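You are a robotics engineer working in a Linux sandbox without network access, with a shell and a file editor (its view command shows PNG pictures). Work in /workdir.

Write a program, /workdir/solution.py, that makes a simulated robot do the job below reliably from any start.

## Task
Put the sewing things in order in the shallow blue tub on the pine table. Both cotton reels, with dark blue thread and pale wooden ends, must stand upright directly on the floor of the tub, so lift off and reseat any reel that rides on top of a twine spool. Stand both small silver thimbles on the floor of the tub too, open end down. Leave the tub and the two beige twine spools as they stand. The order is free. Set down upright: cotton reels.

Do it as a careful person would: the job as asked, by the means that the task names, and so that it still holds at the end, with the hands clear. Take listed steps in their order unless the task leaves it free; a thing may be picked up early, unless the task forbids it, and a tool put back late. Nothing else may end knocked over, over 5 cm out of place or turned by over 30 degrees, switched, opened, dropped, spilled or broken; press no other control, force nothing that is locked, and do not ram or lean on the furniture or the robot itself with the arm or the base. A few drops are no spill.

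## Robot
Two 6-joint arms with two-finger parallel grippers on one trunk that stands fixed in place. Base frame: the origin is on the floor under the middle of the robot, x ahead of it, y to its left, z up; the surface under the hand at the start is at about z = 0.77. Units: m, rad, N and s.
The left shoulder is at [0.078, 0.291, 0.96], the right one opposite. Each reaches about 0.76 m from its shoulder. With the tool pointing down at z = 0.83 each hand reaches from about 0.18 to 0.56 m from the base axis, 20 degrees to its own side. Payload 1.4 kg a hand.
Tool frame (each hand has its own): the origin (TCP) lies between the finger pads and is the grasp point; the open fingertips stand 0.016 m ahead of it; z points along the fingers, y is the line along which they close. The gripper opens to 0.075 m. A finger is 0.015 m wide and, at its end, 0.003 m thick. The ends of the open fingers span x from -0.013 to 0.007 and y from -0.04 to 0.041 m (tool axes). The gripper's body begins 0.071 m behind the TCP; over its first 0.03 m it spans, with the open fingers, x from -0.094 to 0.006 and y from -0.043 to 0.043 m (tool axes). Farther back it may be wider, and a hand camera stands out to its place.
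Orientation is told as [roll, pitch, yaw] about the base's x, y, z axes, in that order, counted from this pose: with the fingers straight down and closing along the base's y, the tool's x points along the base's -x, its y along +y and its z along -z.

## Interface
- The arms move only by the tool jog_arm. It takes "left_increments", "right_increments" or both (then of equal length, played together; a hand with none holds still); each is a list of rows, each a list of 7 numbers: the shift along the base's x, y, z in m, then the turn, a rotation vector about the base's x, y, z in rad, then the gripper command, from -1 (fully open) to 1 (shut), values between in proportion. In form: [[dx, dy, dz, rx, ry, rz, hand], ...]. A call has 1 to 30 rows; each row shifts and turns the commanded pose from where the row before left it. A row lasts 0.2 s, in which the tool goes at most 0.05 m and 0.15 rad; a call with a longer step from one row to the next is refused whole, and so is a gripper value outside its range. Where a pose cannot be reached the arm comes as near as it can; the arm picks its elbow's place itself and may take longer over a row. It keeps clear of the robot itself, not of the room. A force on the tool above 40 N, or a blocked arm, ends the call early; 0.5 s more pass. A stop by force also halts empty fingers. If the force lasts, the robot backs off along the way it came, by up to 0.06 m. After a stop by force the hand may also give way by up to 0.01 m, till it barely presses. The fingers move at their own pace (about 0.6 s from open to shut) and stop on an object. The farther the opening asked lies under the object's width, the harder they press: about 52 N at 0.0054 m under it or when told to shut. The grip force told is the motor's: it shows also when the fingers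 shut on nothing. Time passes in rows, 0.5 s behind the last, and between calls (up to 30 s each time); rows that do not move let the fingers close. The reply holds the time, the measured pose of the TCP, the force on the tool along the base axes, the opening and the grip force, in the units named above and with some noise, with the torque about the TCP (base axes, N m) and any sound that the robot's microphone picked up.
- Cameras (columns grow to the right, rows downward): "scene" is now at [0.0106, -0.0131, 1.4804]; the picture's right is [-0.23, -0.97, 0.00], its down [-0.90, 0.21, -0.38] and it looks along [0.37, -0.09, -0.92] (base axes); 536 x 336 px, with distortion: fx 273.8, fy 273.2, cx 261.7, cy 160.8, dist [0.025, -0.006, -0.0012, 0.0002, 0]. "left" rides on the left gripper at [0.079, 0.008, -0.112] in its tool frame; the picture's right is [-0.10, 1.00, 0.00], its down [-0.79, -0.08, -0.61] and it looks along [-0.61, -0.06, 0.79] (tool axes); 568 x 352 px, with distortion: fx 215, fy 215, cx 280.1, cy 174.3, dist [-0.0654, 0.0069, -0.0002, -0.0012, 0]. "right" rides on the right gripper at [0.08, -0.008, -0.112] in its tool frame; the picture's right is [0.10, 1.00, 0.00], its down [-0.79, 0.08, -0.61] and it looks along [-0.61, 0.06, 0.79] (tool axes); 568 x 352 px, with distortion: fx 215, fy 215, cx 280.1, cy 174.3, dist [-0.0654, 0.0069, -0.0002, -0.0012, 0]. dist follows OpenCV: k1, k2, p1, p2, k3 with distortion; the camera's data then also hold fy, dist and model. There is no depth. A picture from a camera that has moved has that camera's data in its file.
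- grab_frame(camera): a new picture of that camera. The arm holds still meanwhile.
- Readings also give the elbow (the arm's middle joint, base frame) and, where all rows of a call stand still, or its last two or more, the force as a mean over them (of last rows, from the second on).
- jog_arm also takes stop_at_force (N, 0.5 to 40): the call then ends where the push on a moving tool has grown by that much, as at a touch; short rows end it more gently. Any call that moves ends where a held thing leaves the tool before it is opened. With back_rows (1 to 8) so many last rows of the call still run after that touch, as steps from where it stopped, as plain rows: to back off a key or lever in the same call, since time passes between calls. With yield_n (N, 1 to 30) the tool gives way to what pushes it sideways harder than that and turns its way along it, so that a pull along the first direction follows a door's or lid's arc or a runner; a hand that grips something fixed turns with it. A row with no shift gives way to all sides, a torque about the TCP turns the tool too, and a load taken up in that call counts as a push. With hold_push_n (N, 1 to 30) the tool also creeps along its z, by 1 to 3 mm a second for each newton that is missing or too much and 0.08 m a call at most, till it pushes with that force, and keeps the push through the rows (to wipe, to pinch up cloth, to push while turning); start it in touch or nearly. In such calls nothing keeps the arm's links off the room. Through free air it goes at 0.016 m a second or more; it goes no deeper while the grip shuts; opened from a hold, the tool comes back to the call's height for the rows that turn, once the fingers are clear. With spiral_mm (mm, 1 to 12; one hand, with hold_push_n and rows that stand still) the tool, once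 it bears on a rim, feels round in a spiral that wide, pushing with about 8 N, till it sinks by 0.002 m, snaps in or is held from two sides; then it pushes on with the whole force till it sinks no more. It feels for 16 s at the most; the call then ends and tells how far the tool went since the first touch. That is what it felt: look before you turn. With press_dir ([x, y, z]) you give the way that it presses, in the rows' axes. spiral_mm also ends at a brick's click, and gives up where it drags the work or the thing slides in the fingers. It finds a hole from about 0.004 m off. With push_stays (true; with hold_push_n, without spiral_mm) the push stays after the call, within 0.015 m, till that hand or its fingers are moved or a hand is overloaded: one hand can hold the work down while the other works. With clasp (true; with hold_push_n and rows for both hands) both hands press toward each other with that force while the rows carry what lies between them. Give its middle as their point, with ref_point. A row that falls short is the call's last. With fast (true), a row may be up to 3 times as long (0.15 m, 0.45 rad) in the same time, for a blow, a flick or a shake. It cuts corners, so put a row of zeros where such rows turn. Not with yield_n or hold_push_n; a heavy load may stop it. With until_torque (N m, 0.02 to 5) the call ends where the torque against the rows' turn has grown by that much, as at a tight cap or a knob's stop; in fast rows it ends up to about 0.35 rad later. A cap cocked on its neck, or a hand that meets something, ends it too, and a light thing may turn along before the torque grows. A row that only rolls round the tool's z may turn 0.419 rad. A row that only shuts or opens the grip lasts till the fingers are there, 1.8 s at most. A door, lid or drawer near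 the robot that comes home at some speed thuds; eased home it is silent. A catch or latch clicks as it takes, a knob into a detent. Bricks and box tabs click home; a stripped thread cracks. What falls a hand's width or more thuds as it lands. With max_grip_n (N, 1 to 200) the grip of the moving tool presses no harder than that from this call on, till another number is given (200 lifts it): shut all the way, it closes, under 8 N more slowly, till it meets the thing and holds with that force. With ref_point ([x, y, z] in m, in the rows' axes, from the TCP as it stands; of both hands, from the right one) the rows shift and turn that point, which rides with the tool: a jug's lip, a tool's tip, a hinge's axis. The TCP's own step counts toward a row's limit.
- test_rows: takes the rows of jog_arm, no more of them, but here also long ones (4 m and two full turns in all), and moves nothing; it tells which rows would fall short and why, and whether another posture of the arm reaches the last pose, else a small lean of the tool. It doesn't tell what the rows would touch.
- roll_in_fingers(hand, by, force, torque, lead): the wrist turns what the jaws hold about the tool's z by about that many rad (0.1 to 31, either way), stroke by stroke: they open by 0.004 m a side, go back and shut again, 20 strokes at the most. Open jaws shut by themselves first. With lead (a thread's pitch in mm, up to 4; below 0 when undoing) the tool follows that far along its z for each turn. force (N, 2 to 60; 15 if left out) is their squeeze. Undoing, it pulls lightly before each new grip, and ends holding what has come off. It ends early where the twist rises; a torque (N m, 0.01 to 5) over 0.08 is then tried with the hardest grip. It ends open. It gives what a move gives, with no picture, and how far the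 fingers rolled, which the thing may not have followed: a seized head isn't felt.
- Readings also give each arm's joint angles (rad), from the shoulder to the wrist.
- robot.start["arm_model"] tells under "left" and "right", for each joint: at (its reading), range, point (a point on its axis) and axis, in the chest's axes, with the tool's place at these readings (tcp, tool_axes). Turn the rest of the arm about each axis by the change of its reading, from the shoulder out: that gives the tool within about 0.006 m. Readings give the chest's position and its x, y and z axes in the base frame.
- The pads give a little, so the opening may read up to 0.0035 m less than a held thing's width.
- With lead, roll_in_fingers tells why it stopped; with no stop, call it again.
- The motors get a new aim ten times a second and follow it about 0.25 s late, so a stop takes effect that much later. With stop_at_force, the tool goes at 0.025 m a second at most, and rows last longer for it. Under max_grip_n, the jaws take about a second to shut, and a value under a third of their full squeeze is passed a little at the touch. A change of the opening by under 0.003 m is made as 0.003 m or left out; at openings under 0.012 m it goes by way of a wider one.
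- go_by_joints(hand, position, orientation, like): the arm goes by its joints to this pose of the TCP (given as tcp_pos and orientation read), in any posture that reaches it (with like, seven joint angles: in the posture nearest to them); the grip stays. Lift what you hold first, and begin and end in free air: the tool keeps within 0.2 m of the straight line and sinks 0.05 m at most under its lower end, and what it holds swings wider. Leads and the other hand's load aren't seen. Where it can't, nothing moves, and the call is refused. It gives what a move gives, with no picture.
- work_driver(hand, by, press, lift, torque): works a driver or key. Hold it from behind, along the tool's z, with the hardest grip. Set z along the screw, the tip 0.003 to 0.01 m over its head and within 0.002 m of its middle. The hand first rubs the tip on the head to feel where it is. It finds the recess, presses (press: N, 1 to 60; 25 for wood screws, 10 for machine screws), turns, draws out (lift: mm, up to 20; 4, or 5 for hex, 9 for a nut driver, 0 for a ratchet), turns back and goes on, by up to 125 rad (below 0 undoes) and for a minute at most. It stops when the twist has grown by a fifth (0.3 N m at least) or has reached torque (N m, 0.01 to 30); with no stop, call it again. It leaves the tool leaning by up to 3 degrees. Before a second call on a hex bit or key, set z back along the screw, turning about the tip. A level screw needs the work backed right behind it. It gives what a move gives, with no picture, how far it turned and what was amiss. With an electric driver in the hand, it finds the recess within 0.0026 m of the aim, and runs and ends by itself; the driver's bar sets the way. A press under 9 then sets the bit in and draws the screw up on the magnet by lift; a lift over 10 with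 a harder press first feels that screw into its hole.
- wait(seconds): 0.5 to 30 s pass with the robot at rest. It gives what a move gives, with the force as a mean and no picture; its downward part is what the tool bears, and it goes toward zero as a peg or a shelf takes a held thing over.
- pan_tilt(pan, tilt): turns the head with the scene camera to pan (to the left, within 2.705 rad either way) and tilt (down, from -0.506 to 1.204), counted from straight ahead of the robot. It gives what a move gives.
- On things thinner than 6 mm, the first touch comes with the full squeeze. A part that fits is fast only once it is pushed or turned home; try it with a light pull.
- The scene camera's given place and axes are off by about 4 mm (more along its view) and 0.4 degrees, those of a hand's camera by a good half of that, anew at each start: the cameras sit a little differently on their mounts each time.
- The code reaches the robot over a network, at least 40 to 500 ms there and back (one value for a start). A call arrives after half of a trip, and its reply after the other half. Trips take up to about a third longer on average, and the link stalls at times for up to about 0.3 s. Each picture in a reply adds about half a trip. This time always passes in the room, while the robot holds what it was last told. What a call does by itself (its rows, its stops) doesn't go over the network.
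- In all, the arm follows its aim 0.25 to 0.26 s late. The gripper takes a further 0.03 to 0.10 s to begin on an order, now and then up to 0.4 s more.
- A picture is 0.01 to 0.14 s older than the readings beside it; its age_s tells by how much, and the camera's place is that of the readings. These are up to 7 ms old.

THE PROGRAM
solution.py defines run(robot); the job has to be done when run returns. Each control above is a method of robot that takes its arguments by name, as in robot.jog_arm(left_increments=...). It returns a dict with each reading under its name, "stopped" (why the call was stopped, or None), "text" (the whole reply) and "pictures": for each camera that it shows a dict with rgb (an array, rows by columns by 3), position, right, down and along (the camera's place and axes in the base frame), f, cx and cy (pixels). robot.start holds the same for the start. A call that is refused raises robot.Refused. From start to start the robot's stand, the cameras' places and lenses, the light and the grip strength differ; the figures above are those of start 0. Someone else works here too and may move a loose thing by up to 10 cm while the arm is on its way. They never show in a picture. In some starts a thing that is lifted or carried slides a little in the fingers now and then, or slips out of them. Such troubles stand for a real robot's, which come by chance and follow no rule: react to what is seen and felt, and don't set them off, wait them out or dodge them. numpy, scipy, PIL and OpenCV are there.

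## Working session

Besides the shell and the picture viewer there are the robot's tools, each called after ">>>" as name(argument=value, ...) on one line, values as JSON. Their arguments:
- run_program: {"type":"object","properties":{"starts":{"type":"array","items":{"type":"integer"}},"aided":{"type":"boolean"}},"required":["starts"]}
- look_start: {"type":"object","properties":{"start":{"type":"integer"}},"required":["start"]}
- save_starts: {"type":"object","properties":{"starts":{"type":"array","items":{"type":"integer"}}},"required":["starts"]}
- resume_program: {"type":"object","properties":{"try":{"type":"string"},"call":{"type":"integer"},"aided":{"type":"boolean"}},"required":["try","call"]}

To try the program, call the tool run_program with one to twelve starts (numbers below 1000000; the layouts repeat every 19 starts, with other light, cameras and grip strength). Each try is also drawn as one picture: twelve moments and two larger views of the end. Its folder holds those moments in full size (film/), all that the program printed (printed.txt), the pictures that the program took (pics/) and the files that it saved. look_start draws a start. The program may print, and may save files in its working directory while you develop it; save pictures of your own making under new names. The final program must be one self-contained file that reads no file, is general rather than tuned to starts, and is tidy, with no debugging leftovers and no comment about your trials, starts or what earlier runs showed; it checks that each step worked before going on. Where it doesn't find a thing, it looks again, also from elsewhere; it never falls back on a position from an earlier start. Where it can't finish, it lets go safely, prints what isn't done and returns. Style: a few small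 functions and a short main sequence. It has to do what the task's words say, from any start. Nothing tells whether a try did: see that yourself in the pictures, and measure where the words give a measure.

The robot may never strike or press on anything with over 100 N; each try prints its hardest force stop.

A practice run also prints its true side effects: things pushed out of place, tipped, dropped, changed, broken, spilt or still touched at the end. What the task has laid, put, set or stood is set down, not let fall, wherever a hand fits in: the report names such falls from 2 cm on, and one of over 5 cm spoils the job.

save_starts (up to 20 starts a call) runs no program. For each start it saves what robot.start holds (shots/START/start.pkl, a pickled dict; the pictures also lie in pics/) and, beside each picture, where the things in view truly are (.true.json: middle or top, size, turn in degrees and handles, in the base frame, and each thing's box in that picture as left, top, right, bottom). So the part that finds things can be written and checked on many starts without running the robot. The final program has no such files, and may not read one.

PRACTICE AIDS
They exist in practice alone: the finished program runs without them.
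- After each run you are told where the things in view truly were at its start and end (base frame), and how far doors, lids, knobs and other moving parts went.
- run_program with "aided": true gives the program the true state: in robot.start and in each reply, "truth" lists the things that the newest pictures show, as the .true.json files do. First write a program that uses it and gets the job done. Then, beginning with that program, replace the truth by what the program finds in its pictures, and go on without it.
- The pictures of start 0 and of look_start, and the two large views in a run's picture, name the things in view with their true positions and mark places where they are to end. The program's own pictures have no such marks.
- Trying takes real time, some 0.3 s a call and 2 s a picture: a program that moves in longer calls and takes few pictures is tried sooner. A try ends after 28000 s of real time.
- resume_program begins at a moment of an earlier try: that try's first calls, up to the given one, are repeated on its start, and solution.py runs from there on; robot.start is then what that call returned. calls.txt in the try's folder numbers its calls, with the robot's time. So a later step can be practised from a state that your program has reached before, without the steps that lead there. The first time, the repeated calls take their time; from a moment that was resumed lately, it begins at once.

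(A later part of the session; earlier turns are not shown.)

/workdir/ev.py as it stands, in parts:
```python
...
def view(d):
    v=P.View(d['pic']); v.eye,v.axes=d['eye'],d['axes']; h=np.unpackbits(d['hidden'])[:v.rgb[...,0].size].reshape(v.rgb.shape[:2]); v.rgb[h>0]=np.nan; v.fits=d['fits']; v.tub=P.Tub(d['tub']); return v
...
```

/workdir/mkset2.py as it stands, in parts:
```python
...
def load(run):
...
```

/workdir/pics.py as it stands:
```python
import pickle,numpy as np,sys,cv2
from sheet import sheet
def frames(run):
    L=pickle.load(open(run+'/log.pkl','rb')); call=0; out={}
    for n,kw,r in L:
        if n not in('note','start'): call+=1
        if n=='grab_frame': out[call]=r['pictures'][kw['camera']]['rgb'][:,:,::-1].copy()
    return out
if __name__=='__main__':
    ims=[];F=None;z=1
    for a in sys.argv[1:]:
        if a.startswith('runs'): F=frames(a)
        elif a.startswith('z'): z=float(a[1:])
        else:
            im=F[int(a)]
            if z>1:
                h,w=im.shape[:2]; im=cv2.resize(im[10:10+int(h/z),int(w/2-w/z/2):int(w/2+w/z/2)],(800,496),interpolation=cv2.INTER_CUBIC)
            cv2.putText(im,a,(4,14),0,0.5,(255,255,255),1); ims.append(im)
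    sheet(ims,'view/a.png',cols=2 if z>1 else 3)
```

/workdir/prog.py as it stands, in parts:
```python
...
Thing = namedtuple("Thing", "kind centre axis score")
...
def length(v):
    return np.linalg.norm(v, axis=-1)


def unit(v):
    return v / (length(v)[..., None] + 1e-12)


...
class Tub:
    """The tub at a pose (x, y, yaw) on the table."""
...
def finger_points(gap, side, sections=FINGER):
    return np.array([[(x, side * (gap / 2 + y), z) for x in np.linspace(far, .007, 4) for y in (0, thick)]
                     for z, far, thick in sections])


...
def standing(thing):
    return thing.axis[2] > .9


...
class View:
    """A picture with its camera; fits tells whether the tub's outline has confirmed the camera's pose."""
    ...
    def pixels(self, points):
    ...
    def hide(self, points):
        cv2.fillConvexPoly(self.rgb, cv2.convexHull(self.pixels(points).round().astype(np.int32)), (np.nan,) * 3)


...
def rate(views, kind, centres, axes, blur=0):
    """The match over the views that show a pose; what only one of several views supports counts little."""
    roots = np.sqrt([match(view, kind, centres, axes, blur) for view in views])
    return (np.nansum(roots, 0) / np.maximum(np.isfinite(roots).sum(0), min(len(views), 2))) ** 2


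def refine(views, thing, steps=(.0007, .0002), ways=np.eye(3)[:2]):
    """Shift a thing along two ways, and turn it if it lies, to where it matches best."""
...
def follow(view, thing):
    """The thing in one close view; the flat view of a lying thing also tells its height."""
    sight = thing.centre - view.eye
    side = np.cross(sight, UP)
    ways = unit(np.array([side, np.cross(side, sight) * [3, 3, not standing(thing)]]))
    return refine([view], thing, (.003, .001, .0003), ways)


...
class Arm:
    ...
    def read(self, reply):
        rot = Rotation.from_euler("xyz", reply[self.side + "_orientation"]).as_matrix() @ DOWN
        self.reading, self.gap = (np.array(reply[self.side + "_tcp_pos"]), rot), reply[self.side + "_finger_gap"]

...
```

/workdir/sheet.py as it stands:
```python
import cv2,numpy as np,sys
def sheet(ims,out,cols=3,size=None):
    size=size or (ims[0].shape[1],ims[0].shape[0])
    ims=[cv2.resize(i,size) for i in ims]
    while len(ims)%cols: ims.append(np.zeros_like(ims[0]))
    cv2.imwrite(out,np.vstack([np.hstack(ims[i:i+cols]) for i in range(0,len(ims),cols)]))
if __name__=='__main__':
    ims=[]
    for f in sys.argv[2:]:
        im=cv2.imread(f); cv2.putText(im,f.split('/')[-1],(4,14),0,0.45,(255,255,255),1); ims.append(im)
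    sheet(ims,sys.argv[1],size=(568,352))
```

```bash
cd /workdir && python3 story.py runs/020_start128 0 200 | head -120; python3 pics.py z2 runs/020_start128 206 208 211
```

```text
4 == ROUND tub off (4,0,0)
4 spots ['(416,-170)', '(446,151)', '(545,151)']
13 find 3.0s ++++ reel up 0.34 (0,0,0) | spoo up 0.30 (1,1,0)
19 find 0.6s +++ reel up 0.30 (-1,-4,0)
26 find 0.5s +++ thim up 0.28 (-1,2,0)
32 find 0.5s +++ thim up 0.28 (-2,1,0)
32 grip 1.1s reel up 0.34 (0,0,0) ('right', 'h14 l19', np.float64(0.056))
36   refine fit reel up 0.37 (-1,0,0)
38   refine NOFIT reel up 0.37 (-1,0,0)
41   refine NOFIT reel up 0.34 (0,-2,0)
42   held (-2,0,10) [-0.338 -0.    -0.941]
42 goal ('(472,-10,774)', 'h-5 l20', np.float64(0.0761))
47    TRUTH [('cotton r', '(476,-11,830)', 2)]
47   hold fit (0,0,-1) 2 gap 0.0274
49    TRUTH [('cotton r', '(473,-11,810)', 3)]
49   hold fit (0,0,-1) 1 gap 0.0274
56    TRUTH [('cotton r', '(474,-9,790)', 0)]
56 == ROUND tub off (4,0,0)
56 spots ['(416,-170)', '(446,151)', '(545,151)']
65 find 2.9s ++++ spoo up 0.38 (1,0,0) | reel up 0.34 (1,0,0) | spoo up 0.31 (0,0,0)
71 find 0.6s +++ reel up 0.28 (-1,-5,0)
78 find 0.5s +++ thim up 0.28 (-1,2,0)
84 find 0.5s +++ thim up 0.27 (-2,1,0)
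84 grip 1.2s reel up 0.28 (-1,-5,0) ('right', 'h14 l30', np.float64(0.0548))
88    TRUTH [('cotton r', '(393,-76,786)', 0)]
88   refine fit reel up 0.00 FALSE(402,-167,786)
92 == ROUND tub off (4,0,0)
92 spots ['(446,151)', '(545,151)', '(395,-74)']
101 find 3.2s ++++ spoo up 0.37 (1,0,0) | reel up 0.33 (1,0,0) | spoo up 0.28 (0,0,0) | reel up 0.24 (2,1,0)
107 find 0.5s +++ reel up 0.26 (-1,-2,0)
114 find 0.5s +++ thim up 0.29 (-1,1,0)
120 find 0.5s +++ thim up 0.27 (-2,1,0)
120 grip 1.3s reel up 0.26 (-1,-2,0) ('right', 'h25 l30', np.float64(0.0557))
124   refine fit reel up 0.47 (-2,-2,0)
126   refine NOFIT reel up 0.47 (-2,-2,0)
129   refine NOFIT reel up 0.45 (-1,-2,0)
130   held (-3,0,11) [-0.5   -0.    -0.866]
130 goal ('(528,-10,774)', 'h5 l30', np.float64(0.0745))
134    TRUTH [('cotton r', '(529,-4,829)', 2)]
134   hold fit (-1,0,-1) 1 gap 0.0274
136    TRUTH [('cotton r', '(525,-9,809)', 1)]
136   hold fit (0,0,-1) 4 gap 0.0274
143    TRUTH [('cotton r', '(529,-10,790)', 0)]
143 == ROUND tub off (4,0,0)
143 spots ['(446,151)', '(545,151)']
152 find 2.7s ++++ reel up 0.41 (0,0,0) | spoo up 0.38 (0,0,0) | reel up 0.34 (1,0,0) | spoo up 0.32 (0,0,0)
159 find 0.6s +++ thim up 0.28 (-1,2,0)
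165 find 0.5s +++ thim up 0.26 (-2,1,0)
165 grip 0.5s thim up 0.26 (-2,1,0) ('left', 'h-15 l14', np.float64(0.0543))
168   refine fit thim up 0.31 (-1,0,0)
170   refine NOFIT thim up 0.29 (-2,0,0)
173   refine NOFIT thim up 0.29 (-2,-1,0)
174   held (-1,0,12) [-0.258 -0.    -0.966]
174 goal ('(472,40,774)', 'h5 l14', np.float64(0.0759))
178    TRUTH [('thimble', '(480,44,823)', 2)]
178   hold fit (0,0,0) 0 gap 0.016
180    TRUTH [('thimble', '(474,41,808)', 1)]
180   hold fit (0,0,0) 1 gap 0.016
187    TRUTH [('thimble', '(472,41,785)', 0)]
187 == ROUND tub off (4,0,0)
187 spots ['(446,151)']
196 find 2.9s ++++ reel up 0.42 (0,0,0) | spoo up 0.38 (0,0,0) | reel up 0.33 (1,0,0) | spoo up 0.32 (0,0,0) | thim up 0.24 (-1,0,0)
```

View /workdir/view/a.png

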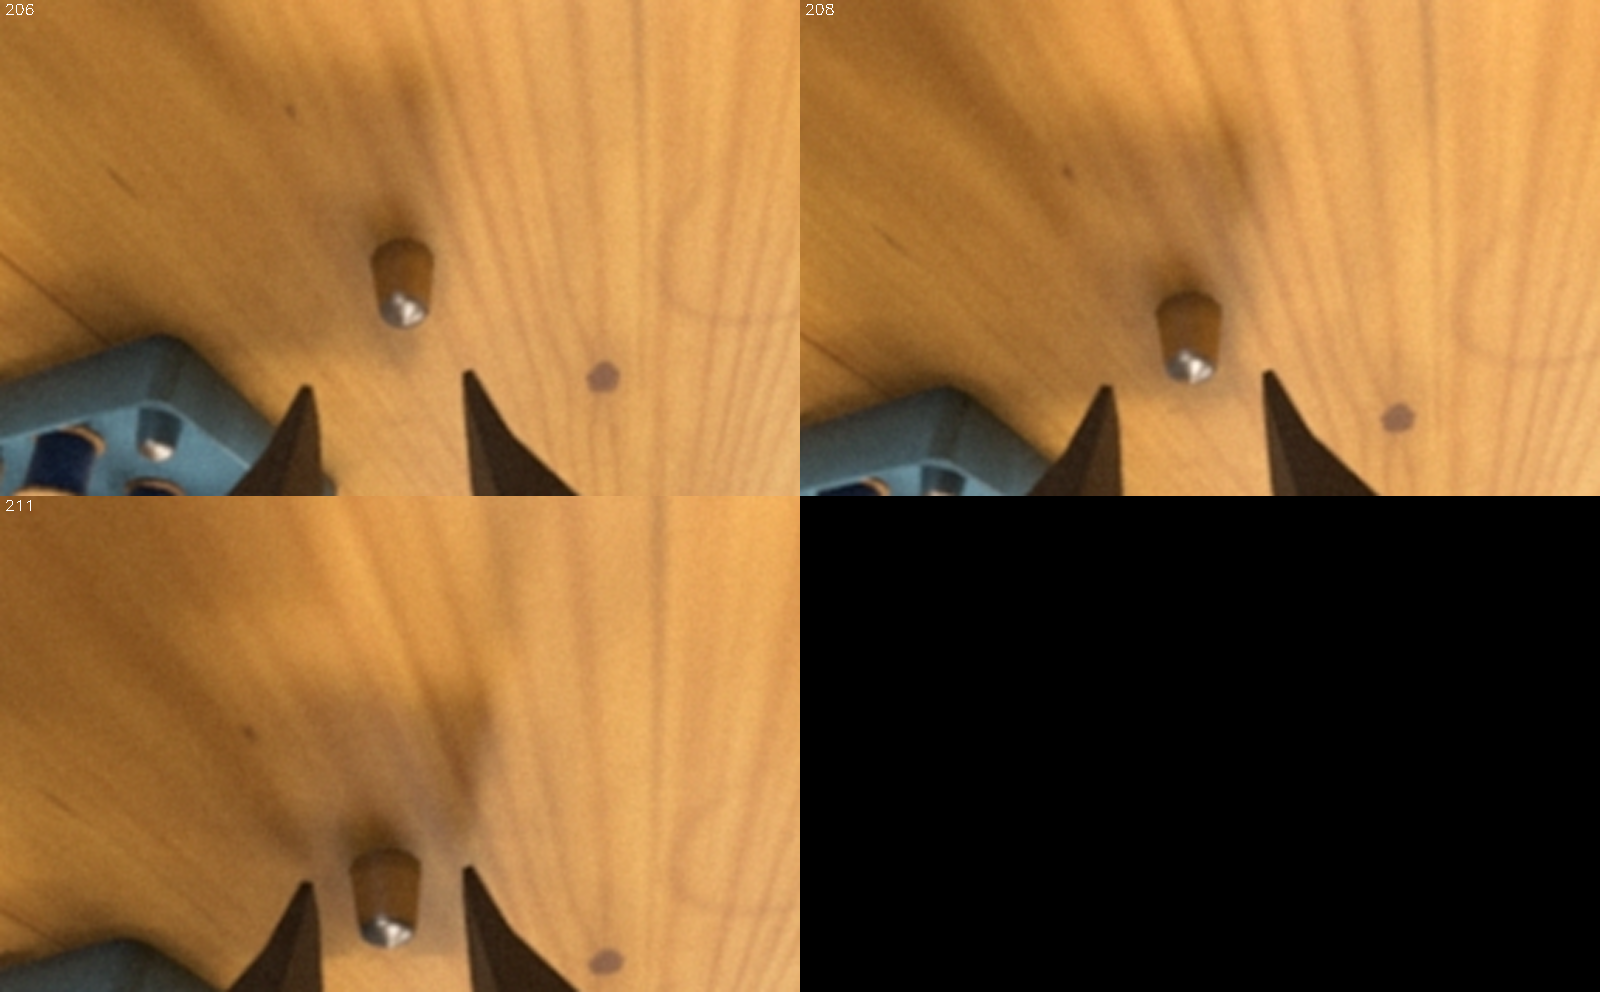

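```bash
cd /workdir && python3 story.py runs/020_start128 230 320 j | head -80; cat runs/020_start128/printed.txt; ls runs/020_start128 runs/020_start128/film; cat story.py
```

```text
230   jog l 436.0 (440,155,897) [ 0.005 -0.262 -0.498] elb 1.555 gap 0.0748 
231   look True (2,3,-2) [-0.5  0.9  8.2] true tcp (438,158,895)
232   jog l 438.8 (440,143,889) [-0.002 -0.29   0.11 ] elb 1.573 gap 0.0748 
233   look True (6,3,1) [-0.8  0.2  8.3] true tcp (442,146,890)
233 find 0.5s +++ thim up 0.26 (-1,1,0)
233 grip 1.0s thim up 0.26 (-1,1,0) ('left', 'h-25 l25', np.float64(0.057))
234   jog l 443.3 (443,149,884) [ 0.012 -0.42  -0.581] elb 1.775 gap 0.0386 
235   jog l 445.4 (446,148,835) [ 0.019 -0.441 -0.583] elb 1.89 gap 0.0358 
236   look True (-1,2,0) [-1.3  0.6  8.1] true tcp (441,150,835)
236   refine fit thim up 0.29 (-3,2,0)
237   jog l 447.4 (448,150,817) [ 0.026 -0.435 -0.595] elb 1.904 gap 0.0358 
238   look False (-1,2,0) [-1.3  0.6  8.1] true tcp (443,152,816)
238   refine NOFIT thim up 0.29 (-3,1,0)
239   jog l 449.2 (449,151,803) [ 0.026 -0.424 -0.592] elb 1.906 gap 0.0358 
240   jog l 450.5 (452,151,796) [ 0.031 -0.442 -0.592] elb 1.923 gap 0.0358 
241   look False (-1,2,0) [-1.3  0.6  8.1] true tcp (447,153,795)
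241   refine NOFIT thim up 0.28 (-4,2,0)
242   jog l 452.1 (448,152,791) [ 0.028 -0.436 -0.59 ] elb 1.943 gap 0.0358 
243   jog l 454.6 (448,152,791) [ 0.028 -0.436 -0.59 ] elb 1.944 gap 0.0157 
243   held (-2,0,11) [-0.424 -0.    -0.906]
243 goal ('(528,40,774)', 'h5 l25', np.float64(0.0756))
244   jog l 456.7 (444,153,842) [ 0.024 -0.419 -0.59 ] elb 1.868 gap 0.0157 
245   jog l 459.5 (528,38,844) [ 0.014 -0.455 -0.059] elb 1.056 gap 0.0157 
246   jog l 461.0 (528,38,835) [ 0.012 -0.459 -0.059] elb 1.082 gap 0.0157 
247    TRUTH [('thimble', '(539,41,825)', 2)]
247   look True (4,2,-1) [-1.7  0.   8. ] true tcp (529,40,834)
247   hold fit (0,0,0) 0 gap 0.0157
248   jog l 463.0 (520,36,818) [ 0.031 -0.438 -0.072] elb 1.11 gap 0.0157 
249    TRUTH [('thimble', '(531,40,807)', 1)]
249   look True (6,3,-1) [-1.6  0.   8.1] true tcp (522,39,817)
249   hold fit (0,0,0) 0 gap 0.0157
250   jog l 464.8 (519,37,804) [ 0.038 -0.433 -0.067] elb 1.133 gap 0.0157 
251   jog l 466.1 (519,37,795) [ 0.033 -0.441 -0.065] elb 1.164 gap 0.016 
252   jog l 467.6 (519,37,795) [ 0.035 -0.441 -0.065] elb 1.164 gap 0.028 
253   jog l 470.1 (518,39,877) [ 0.045 -0.422 -0.07 ] elb 0.935 gap 0.028 
254   jog l 474.0 (282,361,974) [0.003 0.    0.   ] elb 1.847 gap 0.075 
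256    TRUTH [('thimble', '(530,41,785)', 0)]
256 == ROUND tub off (4,0,0)
256 spots []
257   jog l 479.4 (466,44,925) [ 0.019 -0.328 -1.184] elb 1.04 gap 0.075 
258   look True (-1,8,-5) [-0.2  1.5  8.3] true tcp (462,52,920)
259   jog l 482.9 (442,-5,937) [ 0.007 -0.377 -0.321] elb 1.023 gap 0.075 
260   look True (4,2,-2) [-0.9  0.5  8.4] true tcp (443,-3,935)
261   jog l 487.1 (283,360,975) [ 0.002 -0.005  0.002] elb 1.843 gap 0.075 
262   jog r 490.8 (439,-22,920) [ 0.    -0.344  0.148] elb 1.168 gap 0.075 
263   look True (4,-2,-1) [ 0.1 -0.4 -0.2] true tcp (440,-24,919)
264   jog r 494.2 (469,-61,920) [-0.002 -0.351  1.011] elb 1.157 gap 0.075 
265   look True (3,1,-1) [ 0.  -0.4 -0.1] true tcp (469,-60,919)
265 find 3.6s ++++ reel up 0.42 (0,0,0) | spoo up 0.38 (1,0,0) | reel up 0.34 (0,0,0) | spoo up 0.33 (0,0,0) | thim up 0.32 (0,0,0) | thim up 0.24 (-1,0,0)
266   jog r 501.6 (286,-359,972) [0.002 0.003 0.002] elb 1.838 gap 0.075 
Trying again: the cotton reel is not seen where it was
Trying again: the left arm stopped short
Done.
runs/020_start128:
calls.txt
film
film.png
log.pkl
pics
printed.txt
solution.py

runs/020_start128/film:
00_0s.png
01_21s.png
02_51s.png
03_80s.png
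04_100s.png
05_136s.png
06_183s.png
07_238s.png
08_283s.png
09_346s.png
10_429s.png
11_502s.png
import pickle,numpy as np,sys
np.set_printoptions(suppress=True,precision=3,linewidth=220)
L=pickle.load(open(sys.argv[1]+'/log.pkl','rb'))
a,b=(int(sys.argv[2]),int(sys.argv[3])) if len(sys.argv)>3 else (0,99999)
jogs='j' in sys.argv[-1]
truth={};off=np.zeros(3);call=0;T=[];top=None;last=set()
def f(v,k=1000): return '('+','.join('%d'%round(x*k) for x in v)+')'
def th(t):
    ax=t['axis']; pose='up' if ax[2]>.9 else 'inv' if ax[2]<-.9 else 'lie%d'%np.degrees(np.arctan2(ax[1],ax[0]))
    c=t['centre']-off; same=[np.array(x['centre'])-c for x in T if x['name']==t['kind']]
    d=min(same,key=np.linalg.norm) if same else np.ones(3)
    tag=f(-d) if np.linalg.norm(d)<.012 else 'FALSE'+f(c)
    return '%s %s %.2f %s'%(t['kind'].split()[-1][:4],pose,t['score'],tag)
def att(R):
    return 'h%d l%d'%(np.degrees(np.arctan2(-R[0,1],R[1,1])),np.degrees(np.arcsin(np.cross(R[:,1],[0,0,1])@R[:,2])))
for i,(n,kw,r) in enumerate(L):
    if n not in('note','start'): call+=1
    show=a<=call<=b
    if n in('grab_frame','start') and 'truth' in r:
        T=[t for t in r['truth'] if 'centre' in t]; tops=[t for t in r['truth'] if 'top' in t and 'tub' in t['name']]
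        if tops: top=np.array(tops[0]['top'])
        cur=[(t['name'][:8],f(t['centre']),t.get('tilt')) for t in T if t['name'] in('cotton reel','thimble','twine spool','tablet tub')]
        new=[c for c in cur if c not in last]; last|=set(cur)
        if new and show and n!='start': print(call,'   TRUTH',new)
    if n=='jog_arm' and show:
        s='left' if 'left_increments' in kw else 'right'
        if jogs or r['stopped']: print(call,'  jog',s[0],r['time_s'],f(r[s+'_tcp_pos']),np.array(r[s+'_orientation']),'elb',r[s+'_joint angles'][3],'gap',r[s+'_finger_gap'],r['stopped'] or '')
    if n!='note': continue
    nm=kw['name'];A=kw['args']
    if nm=='locate_tub' and r: off=r['mid']-top*[1,1,0] if top is not None else off
    if not show: continue
    if nm=='locate_tub': print(call,'== ROUND tub off',f(off) if r else None)
    if nm=='table_spots': print(call,'spots',[f(s[:2]-off[:2]) for s in r])
    if nm=='find': print(call,'find %.1fs'%kw['cpu'],''.join('+' if v['fits'] else '-' for v in A[0]),' | '.join(th(t) for t in r))
    if nm=='best_grip': print(call,'grip %.1fs'%kw['cpu'],th(A[1]),r and (r['arm'],att(r['rot']),round(r['merit'],4)))
    if nm=='best_goal': print(call,'goal',r is not None and (f(r['spot']-off),att(r['rot']),round(r['merit'],4)))
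    if nm=='refine': print(call,'  refine','fit' if A[0][0]['fits'] else 'NOFIT',th(r))
    if nm=='triangulate': print(call,'  triang',th(r),'moved',f(r['centre']-A[1]['centre']))
    if nm=='look' and jogs: print(call,'  look',r['fits'],f(A[0]['error'][:3]),np.degrees(A[0]['error'][3:]).round(1),'true tcp',f(A[0]['pos']-off))
    if nm=='pick_up': print(call,'  held',f(r['centre']),r['axis'])
    if nm=='check_hold': print(call,'  hold','fit' if A[2]['fits'] else 'NOFIT',f(r['centre']-A[1]['centre']),round(np.degrees(np.arccos(min(1,r['axis']@A[1]['axis'])))),'gap',A[0]['gap'])
```

```bash
cd /workdir && cat > t41.py <<'EOF'
import pickle,sys,numpy as np,cv2
import prog as P
np.set_printoptions(suppress=True,precision=4,linewidth=200)
run=sys.argv[1]; calls=[int(c) for c in sys.argv[2:]]
L=pickle.load(open(run+'/log.pkl','rb'))
call=0;tub=None;ims=[]
K={k.name:k for k in (P.REEL,P.THIMBLE,P.SPOOL)}
for n,kw,r in L:
    if n not in('note','start'): call+=1
    if n=='grab_frame': pic=r['pictures'][kw['camera']]; reply=r
    if n=='note' and kw['name']=='locate_tub' and r:
        tub=P.Tub(np.r_[r['mid'][:2],np.arctan2(r['rot'][1,0],r['rot'][0,0])])
    if n=='note' and kw['name']=='look': arm=kw['args'][0]
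    if n=='note' and kw['name']=='refine' and call in calls:
        v=P.View(pic,tub); vv=kw['args'][0][0]; v.eye,v.axes=vv['eye'],vv['axes']
        for side in (1,-1):
            sec=arm['pos']+P.finger_points(arm['gap'],side)@arm['rot'].T
            for pair in zip(sec,sec[1:]): v.hide(np.vstack(pair))
        t0=kw['args'][1]; k=K[t0['kind']]
        print(call,'start',t0['centre'],'->',r['centre'],r['score'],'tcp',arm['pos'])
        sight=P.unit((r['centre']-v.eye)*[1,1,0])
        ds=np.arange(-.012,.0121,.001)
        for dz in (-.006,-.003,0,.003,.006):
            print('%5.0f'%(dz*1000),' '.join('%3d'%(100*s) for s in P.rate([v],k,r['centre']+np.outer(ds,sight)+P.UP*dz,r['axis'])))
        im=np.nan_to_num(v.rgb).astype(np.uint8); Z=5
        c=v.pixels(r['centre'][None])[0].astype(int)
        x0,y0=c[0]-60,c[1]-50
        im=cv2.resize(im[y0:y0+100,x0:x0+120],None,fx=Z,fy=Z,interpolation=cv2.INTER_CUBIC)
        for t,col in((t0,(0,255,0)),(r,(255,0,255))):
            s=v.eye-t['centre']; ax=t['axis']; side=P.unit(np.cross(ax,s)); near=np.cross(side,ax)
            for p in v.pixels(t['centre']+k.edges[:,:3]@np.array([side,near,ax])):
                cv2.circle(im,(int((p[0]-x0+.5)*Z),int((p[1]-y0+.5)*Z)),2,col,-1)
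        ims.append(im)
cv2.imwrite('view/a.png',np.hstack(ims)[...,::-1])
EOF
python3 t41.py runs/020_start128 208 211 241
```

```text
208 start [0.4404 0.1517 0.781 ] -> [0.4395 0.152  0.781 ] 0.2917100489139557 tcp [0.4318 0.1532 0.8151]
   -6   0   0   0   0   0   0   0   0   0   8  16  16  15  16  19  20  20  22  27  29  28  25  21  16  15
   -3   0   0   0   0   0   5  15  17  16  16  18  22  22  21  24  29  28  28  24  19  14  14  14   9   0
    0   0   2  13  17  18  16  17  21  24  22  23  26  28  28  26  22  17  13  14   7   0   0   0   0   0
    3  18  18  17  20  24  24  24  24  26  27  26  23  19  15  13   5   0   0   0   0   0   0   0   0   0
    6  22  25  25  24  23  24  24  23  20  17  12   2   0   0   0   0   0   0   0   0   0   0   0   0   0
211 start [0.4395 0.152  0.781 ] -> [0.4341 0.1535 0.781 ] 0.27155381441116333 tcp [0.4338 0.1535 0.7931]
   -6   0   0   0   0   0   0   0   0   0   0   0   0   0   0   1  10  16  18  18  19  20  21  21  22  25
   -3   0   0   0   0   0   0   0   0   0   0  10  17  20  19  19  21  23  24  23  24  27  29  29  29  25
    0   0   0   0   0   0   8  16  21  20  19  21  24  26  25  24  24  26  28  28  27  24  19  15   8   0
    3   5  14  19  21  20  21  23  26  27  26  25  24  24  26  25  24  21  12   3   0   0   0   0   0   0
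    6  22  23  25  26  26  25  23  21  21  21  22  17   6   0   0   0   0   0   0   0   0   0   0   0   0
241 start [0.4537 0.1503 0.781 ] -> [0.4528 0.1508 0.781 ] 0.27764841914176935 tcp [0.4508 0.1525 0.7954]
   -6   0   0   0   0   0   0   0   0   5  11  12  12  13  14  16  17  18  17  20  23  25  26  25  19  17
   -3   0   0   0   1  12  12  14  13  13  15  18  20  19  20  22  25  28  27  26  20  15  15  14  13   6
    0  13  13  14  14  15  16  20  21  21  22  24  26  27  26  24  19  14  13  13   2   0   0   0   0   0
    3  15  17  20  22  23  23  24  24  23  22  21  18  13  10   0   0   0   0   0   0   0   0   0   0   0
    6  22  22  21  19  17  18  18  17   7   0   0   0   0   0   0   0   0   0   0   0   0   0   0   0   0
```

View /workdir/view/a.png

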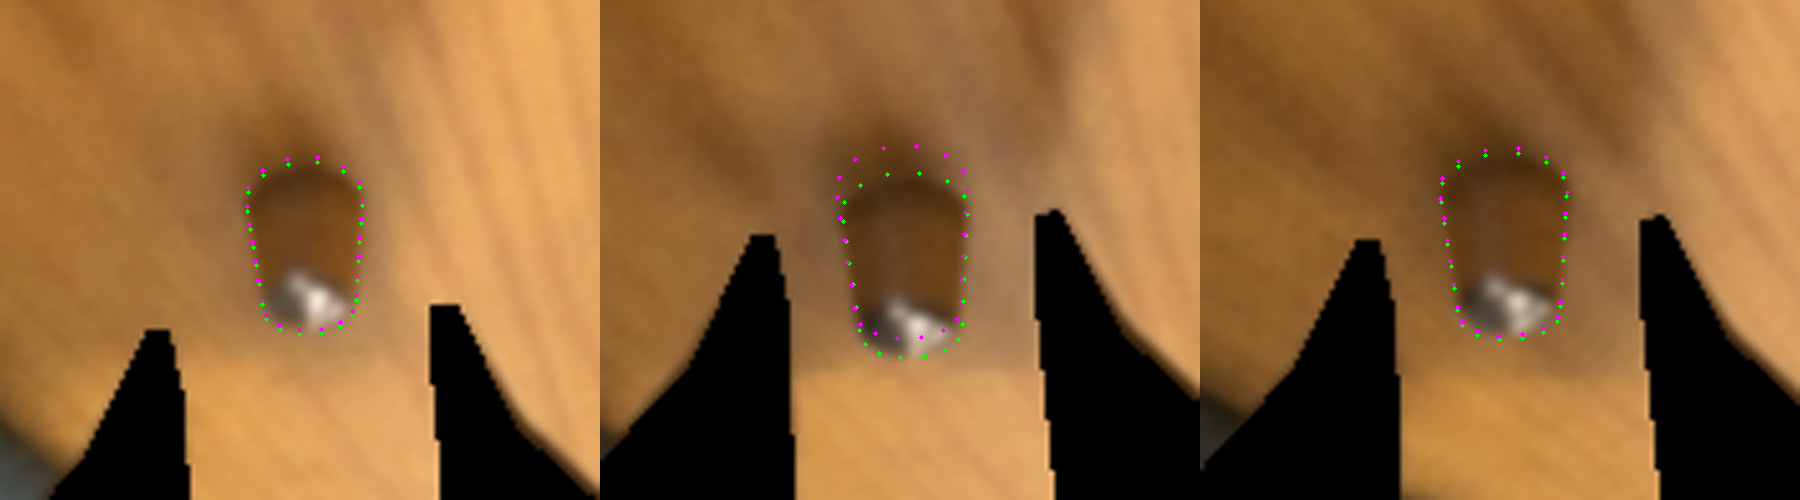

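```bash
cd /workdir && cat > t42.py <<'EOF'
import pickle,sys,glob,numpy as np,cv2
import prog as P
K={k.name:k for k in (P.REEL,P.THIMBLE,P.SPOOL)}
out=[]
for run in sorted(glob.glob('runs/01[6-9]*')+glob.glob('runs/020*')):
    try: L=pickle.load(open(run+'/log.pkl','rb'))
    except Exception as e: continue
    call=0;tub=None;stage=0;T=[];off=np.zeros(3);top=None
    for n,kw,r in L:
        if n not in('note','start'): call+=1
        if n in('grab_frame','start') and 'truth' in r:
            T=[t for t in r['truth'] if 'centre' in t]; tops=[t for t in r['truth'] if 'top' in t and 'tub' in t['name']]
            if tops: top=np.array(tops[0]['top'])
        if n=='grab_frame': pic=r['pictures'][kw['camera']]
        if n!='note': continue
        if kw['name']=='locate_tub' and r:
            tub=np.r_[r['mid'][:2],np.arctan2(r['rot'][1,0],r['rot'][0,0])]; off=r['mid']-top*[1,1,0] if top is not None else off
        if kw['name']=='best_grip': stage=0
        if kw['name']=='look': arm=kw['args'][0]
        if kw['name']=='refine' and len(kw['args'][0])==1:
            out.append(dict(run=run,call=call,stage=stage,pic={k:v for k,v in pic.items()},tub=tub,arm=arm,view=kw['args'][0][0],start=kw['args'][1],end=r,truth=[(t['name'],np.array(t['centre'])+off) for t in T]))
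            stage+=1
pickle.dump(out,open('follows.pkl','wb'))
print(len(out))
for kind in K:
  for st in range(3):
    s=[]
    for o in out:
        if o['stage']==st and o['start']['kind']==kind and o['start']['axis'][2]>.9 and o['end']['score']>.12:
            sight=P.unit((o['end']['centre']-o['view']['eye'])*[1,1,0]); d=o['end']['centre']-o['start']['centre']
            s.append((d@sight,d@np.cross(P.UP,sight)))
    if s:
        s=np.array(s)*1000; print(kind,st,len(s),'along',np.percentile(s[:,0],[0,2,10,50,90,98,100]).round(1),'side',np.percentile(s[:,1],[0,2,10,50,90,98,100]).round(1))
EOF
python3 t42.py; ls -d runs/* | tail -40 | tr '\n' ' '
```

```text
426
cotton reel 0 72 along [-2.1 -1.6 -1.  -0.3  1.3  1.8  5.2] side [-2.1 -0.9 -0.3  0.6  1.7  2.3  2.3]
cotton reel 1 71 along [-1.7 -1.6 -1.   0.   0.7  1.1  1.5] side [-1.7 -1.4 -0.7  0.1  0.9  1.2  1.6]
cotton reel 2 42 along [-4.2 -3.2 -0.8  0.   1.   2.6  3. ] side [-1.6 -1.6 -0.9 -0.   0.7  1.   1.1]
thimble 0 63 along [-4.9 -4.1 -2.1 -1.   0.5  0.8  1.1] side [-6.4 -2.  -1.6 -0.7  0.1  1.   1.1]
thimble 1 63 along [-1.2 -1.  -0.6 -0.   0.6  0.9  1.2] side [-0.8 -0.7 -0.3  0.   0.3  0.6  0.8]
thimble 2 38 along [-5.6 -5.5 -1.5 -0.3  0.3  0.7  1. ] side [-4.9 -2.3 -1.  -0.5  0.2  0.6  1.3]
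runs/015_start22 runs/015_start25 runs/016_start100 runs/016_start101 runs/016_start102 runs/016_start103 runs/016_start104 runs/016_start105 runs/017_start102 runs/017_start106 runs/017_start107 runs/017_start108 runs/017_start109 runs/017_start113 runs/018_start110 runs/018_start111 runs/018_start112 runs/018_start114 runs/018_start115 runs/018_start116 runs/018_start117 runs/018_start118 runs/019_start100 runs/019_start101 runs/019_start102 runs/019_start104 runs/019_start119 runs/019_start120 runs/020_start104 runs/020_start110 runs/020_start118 runs/020_start121 runs/020_start122 runs/020_start123 runs/020_start125 runs/020_start126 runs/020_start127 runs/020_start128 runs/020_start129 runs/020_start130 
```

```bash
cd /workdir && cat > t43.py <<'EOF'
import pickle,sys,glob,numpy as np,cv2
import prog as P
np.set_printoptions(suppress=True,precision=1,linewidth=200)
K={k.name:k for k in (P.REEL,P.THIMBLE,P.SPOOL)}
F=pickle.load(open('follows.pkl','rb'))
def mk(o):
    v=P.View(o['pic'],P.Tub(o['tub'])); v.eye,v.axes=o['view']['eye'],o['view']['axes']; arm=o['arm']
    for side in (1,-1):
        sec=arm['pos']+P.finger_points(arm['gap'],side)@arm['rot'].T
        for pair in zip(sec,sec[1:]): v.hide(np.vstack(pair))
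    t=o['start']; return v,P.Thing(K[t['kind']],t['centre'],t['axis'],t['score'])
def follow(view,thing,steps):
    sight = thing.centre - view.eye
    side = np.cross(sight, P.UP)
    ways = P.unit(np.array([side, np.cross(side, sight) * [3, 3, not P.standing(thing)]]))
    return P.refine([view], thing, steps, ways),ways
def tile(v,ts):
    im=np.nan_to_num(v.rgb).astype(np.uint8); Z=4
    c=v.pixels(ts[0].centre[None])[0].astype(int)
    im=cv2.copyMakeBorder(im,60,60,60,60,cv2.BORDER_CONSTANT)
    x0,y0=c[0]-40,c[1]-45
    im=cv2.resize(im[y0+60:y0+150,x0+60:x0+140],None,fx=Z,fy=Z,interpolation=cv2.INTER_CUBIC)
    for t,col in zip(ts,((0,255,0),(255,0,255),(0,255,255))):
        s=v.eye-t.centre; ax=t.axis; side=P.unit(np.cross(ax,s)); near=np.cross(side,ax)
        for p in v.pixels(t.centre+t.kind.edges[:,:3]@np.array([side,near,ax])):
            cv2.circle(im,(int((p[0]-x0+.5)*Z),int((p[1]-y0+.5)*Z)),2,col,-1)
    return im
if __name__=='__main__':
    ims=[]
    for o in F:
        v,t=mk(o)
        a,w=follow(v,t,(.003,.001,.0003)); b,_=follow(v,t,(.001,.0003))
        da,db=(a.centre-t.centre)@w.T*1000,(b.centre-t.centre)@w.T*1000
        if max(a.score,b.score)>.1 and (np.linalg.norm(da)>3 or np.linalg.norm(da-db)>1.5):
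            print(len(ims) if P.standing(t) else '-',o['run'][5:],o['call'],o['stage'],t.kind.name,'up' if P.standing(t) else 'lie','coarse',da,'%.2f'%a.score,'fine',db,'%.2f'%b.score)
            if P.standing(t): ims.append(tile(v,[t,a,b]))
    while len(ims)%5: ims.append(0*ims[0])
    cv2.imwrite('view/a.png',np.vstack([np.hstack(ims[i:i+5]) for i in range(0,len(ims),5)])[...,::-1])
EOF
python3 t43.py
```

```text
0 016_start104 200 0 thimble up coarse [ 6.3 -2.4] 0.16 fine [ 2.7 -3.6] 0.14
- 016_start104 234 1 thimble lie coarse [-5.3 12. ] 0.13 fine [-3.9 -3.9] 0.00
- 016_start104 253 1 thimble lie coarse [-5. 12.] 0.14 fine [-3.9 -3.9] 0.00
- 016_start104 272 1 thimble lie coarse [-6.9 12. ] 0.13 fine [-3.9 -3.9] 0.00
- 016_start104 310 1 thimble lie coarse [-5. 10.] 0.11 fine [-3.9 -3.9] 0.00
- 016_start104 329 1 thimble lie coarse [-5.  10.9] 0.12 fine [-3.9 -3.9] 0.00
- 016_start104 348 1 thimble lie coarse [-5.6 10.4] 0.12 fine [-1.   2.7] 0.05
- 016_start104 367 1 thimble lie coarse [-8. 11.] 0.13 fine [-3.9 -3.9] 0.00
- 016_start104 389 0 thimble lie coarse [-8.7  7. ] 0.13 fine [ 3.3 -0.6] 0.03
1 018_start110 254 0 thimble up coarse [ 1.3 -4.7] 0.28 fine [ 1.3 -3.9] 0.26
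- 019_start100 90 2 cotton reel lie coarse [-0.7  3. ] 0.20 fine [-0.7  3. ] 0.20
- 019_start101 143 2 cotton reel lie coarse [1.9 2.4] 0.13 fine [1.9 2.4] 0.13
2 019_start101 333 2 cotton reel up coarse [-0.3  2.1] 0.25 fine [-0.7 -3.9] 0.34
3 019_start101 378 2 thimble up coarse [-0.  -5.7] 0.29 fine [ 0.3 -0.7] 0.32
4 019_start102 143 0 cotton reel up coarse [-1.   5.3] 0.38 fine [-1.3  3.9] 0.35
- 019_start102 269 0 thimble lie coarse [4.  1.3] 0.32 fine [3.9 1.3] 0.32
- 019_start102 342 0 thimble lie coarse [-0.4 -5.3] 0.32 fine [-0.7 -3.9] 0.29
5 019_start102 378 2 thimble up coarse [ 0.4 -3. ] 0.11 fine [ 0.4 -3. ] 0.11
- 019_start102 404 0 thimble lie coarse [-4.3 -2.6] 0.36 fine [-3.9 -2.4] 0.34
- 019_start102 512 1 thimble lie coarse [-7.  1.] 0.18 fine [-2.  -0.3] 0.17
- 019_start104 286 0 thimble lie coarse [ 4.3 -4. ] 0.08 fine [-2.3  0.7] 0.14
- 019_start104 340 1 thimble lie coarse [5.7 0.4] 0.12 fine [-1.   0.3] 0.15
- 019_start104 343 2 thimble lie coarse [ 0.7 -5. ] 0.17 fine [0.7 0. ] 0.20
- 019_start104 388 0 thimble lie coarse [-1.3 -7.3] 0.15 fine [ 1.4 -0. ] 0.12
- 019_start104 390 1 thimble lie coarse [-0.  6.] 0.13 fine [-2.9  1.9] 0.14
- 019_start104 393 2 thimble lie coarse [1.  6.6] 0.13 fine [-2.  -0.3] 0.14
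- 019_start104 427 0 thimble lie coarse [ 0.6 -5.1] 0.23 fine [ 0.7 -0.3] 0.34
- 019_start104 429 1 thimble lie coarse [0.3 3. ] 0.32 fine [0.3 3. ] 0.32
- 019_start119 283 0 thimble lie coarse [-1.7  3.1] 0.31 fine [-1.7  3.3] 0.31
- 019_start119 319 2 thimble lie coarse [-0.6 -0.3] 0.25 fine [ 0.  -1.7] 0.26
6 020_start126 92 2 cotton reel up coarse [-0.3 -3. ] 0.38 fine [-0.3 -3. ] 0.38
7 020_start128 41 2 cotton reel up coarse [1.6 0. ] 0.34 fine [0.7 3. ] 0.33
8 020_start128 211 2 thimble up coarse [ 0.3 -5.6] 0.27 fine [0.3 0. ] 0.30
```

View /workdir/view/a.png

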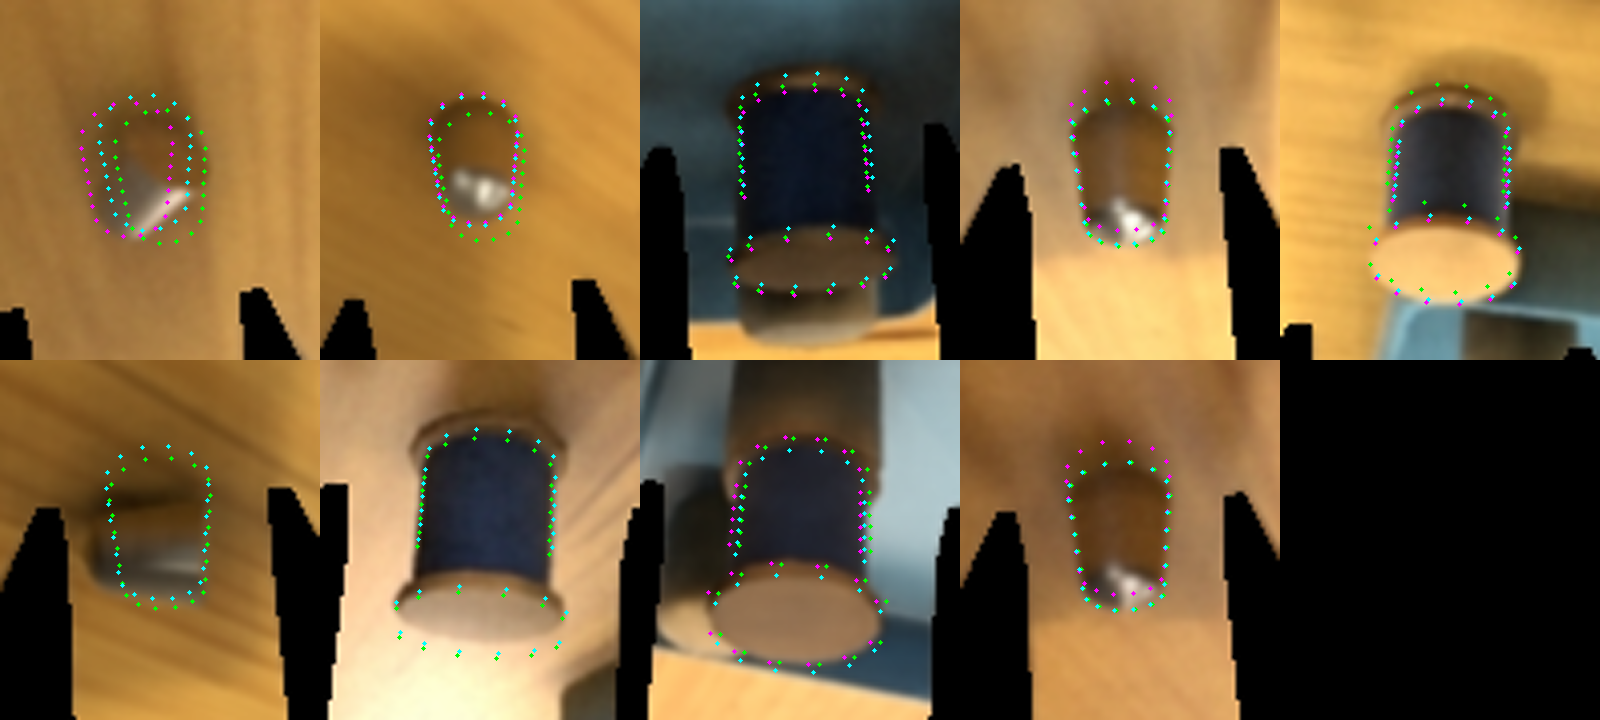

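```bash
cd /workdir && python3 - <<'EOF'
s=open('prog.py').read()
old="""    return refine([view], thing, (.003, .001, .0003), ways)
"""
new="""    fits = [refine([view], thing, steps, ways) for steps in ((.001, .0003), (.003, .001, .0003))]
    return max(fits, key=lambda fit: fit.score - 10 * length(fit.centre - thing.centre))
"""
assert old in s
s=s.replace(old,new)
old='''"""The thing in one close view; the flat view of a lying thing also tells its height."""'''
new='''"""The thing in one close view, near matches preferred; the flat view of a lying thing also tells its height."""'''
assert old in s
s=s.replace(old,new)
open('prog.py','w').write(s)
EOF
awk 'length>120' prog.py; python3 story.py runs/020_start127 | grep -v "refine\|hold" | cut -c1-230; cat runs/020_start127/printed.txt
```

```text
4 == ROUND tub off (-10,2,0)
4 spots ['(316,-170)', '(346,151)', '(445,151)']
13 find 2.8s ++++ spoo up 0.35 (0,0,0) | reel up 0.27 (-1,0,0)
22 find 0.5s +++ thim up 0.27 (0,2,0)
28 find 0.5s +++ thim up 0.28 (0,1,0)
28 grip 1.3s reel up 0.27 (-1,0,0) ('right', 'h25 l14', np.float64(0.0601))
38   held (-3,0,8) [-0.252  0.    -0.968]
38 goal ('(372,-10,774)', 'h-5 l14', np.float64(0.0758))
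42    TRUTH [('cotton r', '(376,-11,829)', 3)]
44    TRUTH [('cotton r', '(371,-10,813)', 4)]
51    TRUTH [('cotton r', '(370,-11,790)', 0)]
51 == ROUND tub off (-10,2,0)
51 spots ['(316,-167)', '(346,151)', '(445,151)']
60 find 2.7s ++++ spoo up 0.35 (0,0,0) | reel up 0.29 (1,1,0) | spoo up 0.28 (0,0,0)
69 find 0.6s +++ thim up 0.27 (0,3,0)
75 find 0.5s +++ thim up 0.27 (0,1,0)
75 grip 1.1s thim up 0.27 (0,1,0) ('left', 'h-15 l14', np.float64(0.0587))
85   held (-2,0,10) [-0.26  -0.    -0.966]
85 goal ('(428,-10,774)', 'h-15 l14', np.float64(0.0756))
89    TRUTH [('thimble', '(435,-7,822)', 1)]
91    TRUTH [('thimble', '(427,-9,804)', 1)]
98    TRUTH [('thimble', '(430,-12,785)', 0)]
98 == ROUND tub off (-10,2,0)
98 spots ['(316,-167)', '(346,151)']
107 find 2.7s ++++ spoo up 0.36 (0,0,0) | thim up 0.29 (-1,0,0) | reel up 0.28 (1,0,0) | spoo up 0.27 (0,0,0)
116 find 0.5s +++ thim up 0.26 (0,2,0)
116 grip 1.1s thim up 0.26 (0,2,0) ('left', 'h-15 l14', np.float64(0.0617))
125   held (-3,0,11) [-0.253 -0.    -0.967]
125 goal ('(372,40,774)', 'h5 l14', np.float64(0.0755))
129    TRUTH [('thimble', '(380,39,821)', 2)]
131    TRUTH [('thimble', '(374,43,807)', 1)]
138    TRUTH [('thimble', '(375,39,785)', 0)]
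138 == ROUND tub off (-10,2,0)
138 spots ['(316,-167)']
147 find 2.8s ++++ spoo up 0.37 (-1,0,0) | thim up 0.29 (-1,0,0) | reel up 0.28 (0,1,0) | spoo up 0.28 (0,0,0) | thim up 0.23 (0,0,0)
152 == ROUND tub off (-10,2,0)
152 spots ['(316,-167)']
161 find 2.8s ++++ spoo up 0.37 (0,0,0) | reel up 0.28 (0,0,0) | thim up 0.28 (-1,0,0) | spoo up 0.28 (0,0,0) | thim up 0.24 (0,0,0)
166 == ROUND tub off (-10,2,0)
166 spots ['(316,-167)']
175 find 2.8s ++++ spoo up 0.36 (0,0,0) | thim up 0.29 (-1,0,0) | reel up 0.28 (0,0,0) | spoo up 0.27 (0,0,0) | thim up 0.23 (0,0,0)
183 find 1.0s +++ 
189 find 1.1s +++ spoo up 0.33 (-2,0,0) | reel up 0.20 (-3,-2,0)
189 grip 2.0s reel up 0.20 (-3,-2,0) ('right', 'h35 l14', np.float64(0.0559))
198   held (-2,0,9) [-0.261  0.    -0.965]
198 goal ('(414,27,774)', 'h-25 l14', np.float64(0.0697))
202    TRUTH [('cotton r', '(418,28,828)', 1)]
204    TRUTH [('cotton r', '(415,28,814)', 0)]
211    TRUTH [('cotton r', '(415,28,790)', 0)]
211 == ROUND tub off (-10,2,0)
211 spots []
220 find 2.9s ++++ reel up 0.37 (0,0,0) | spoo up 0.36 (0,0,0) | reel up 0.29 (0,1,0) | spoo up 0.28 (0,0,0) | thim up 0.26 (-1,-1,0) | thim up 0.23 (0,0,0)
Done.
```

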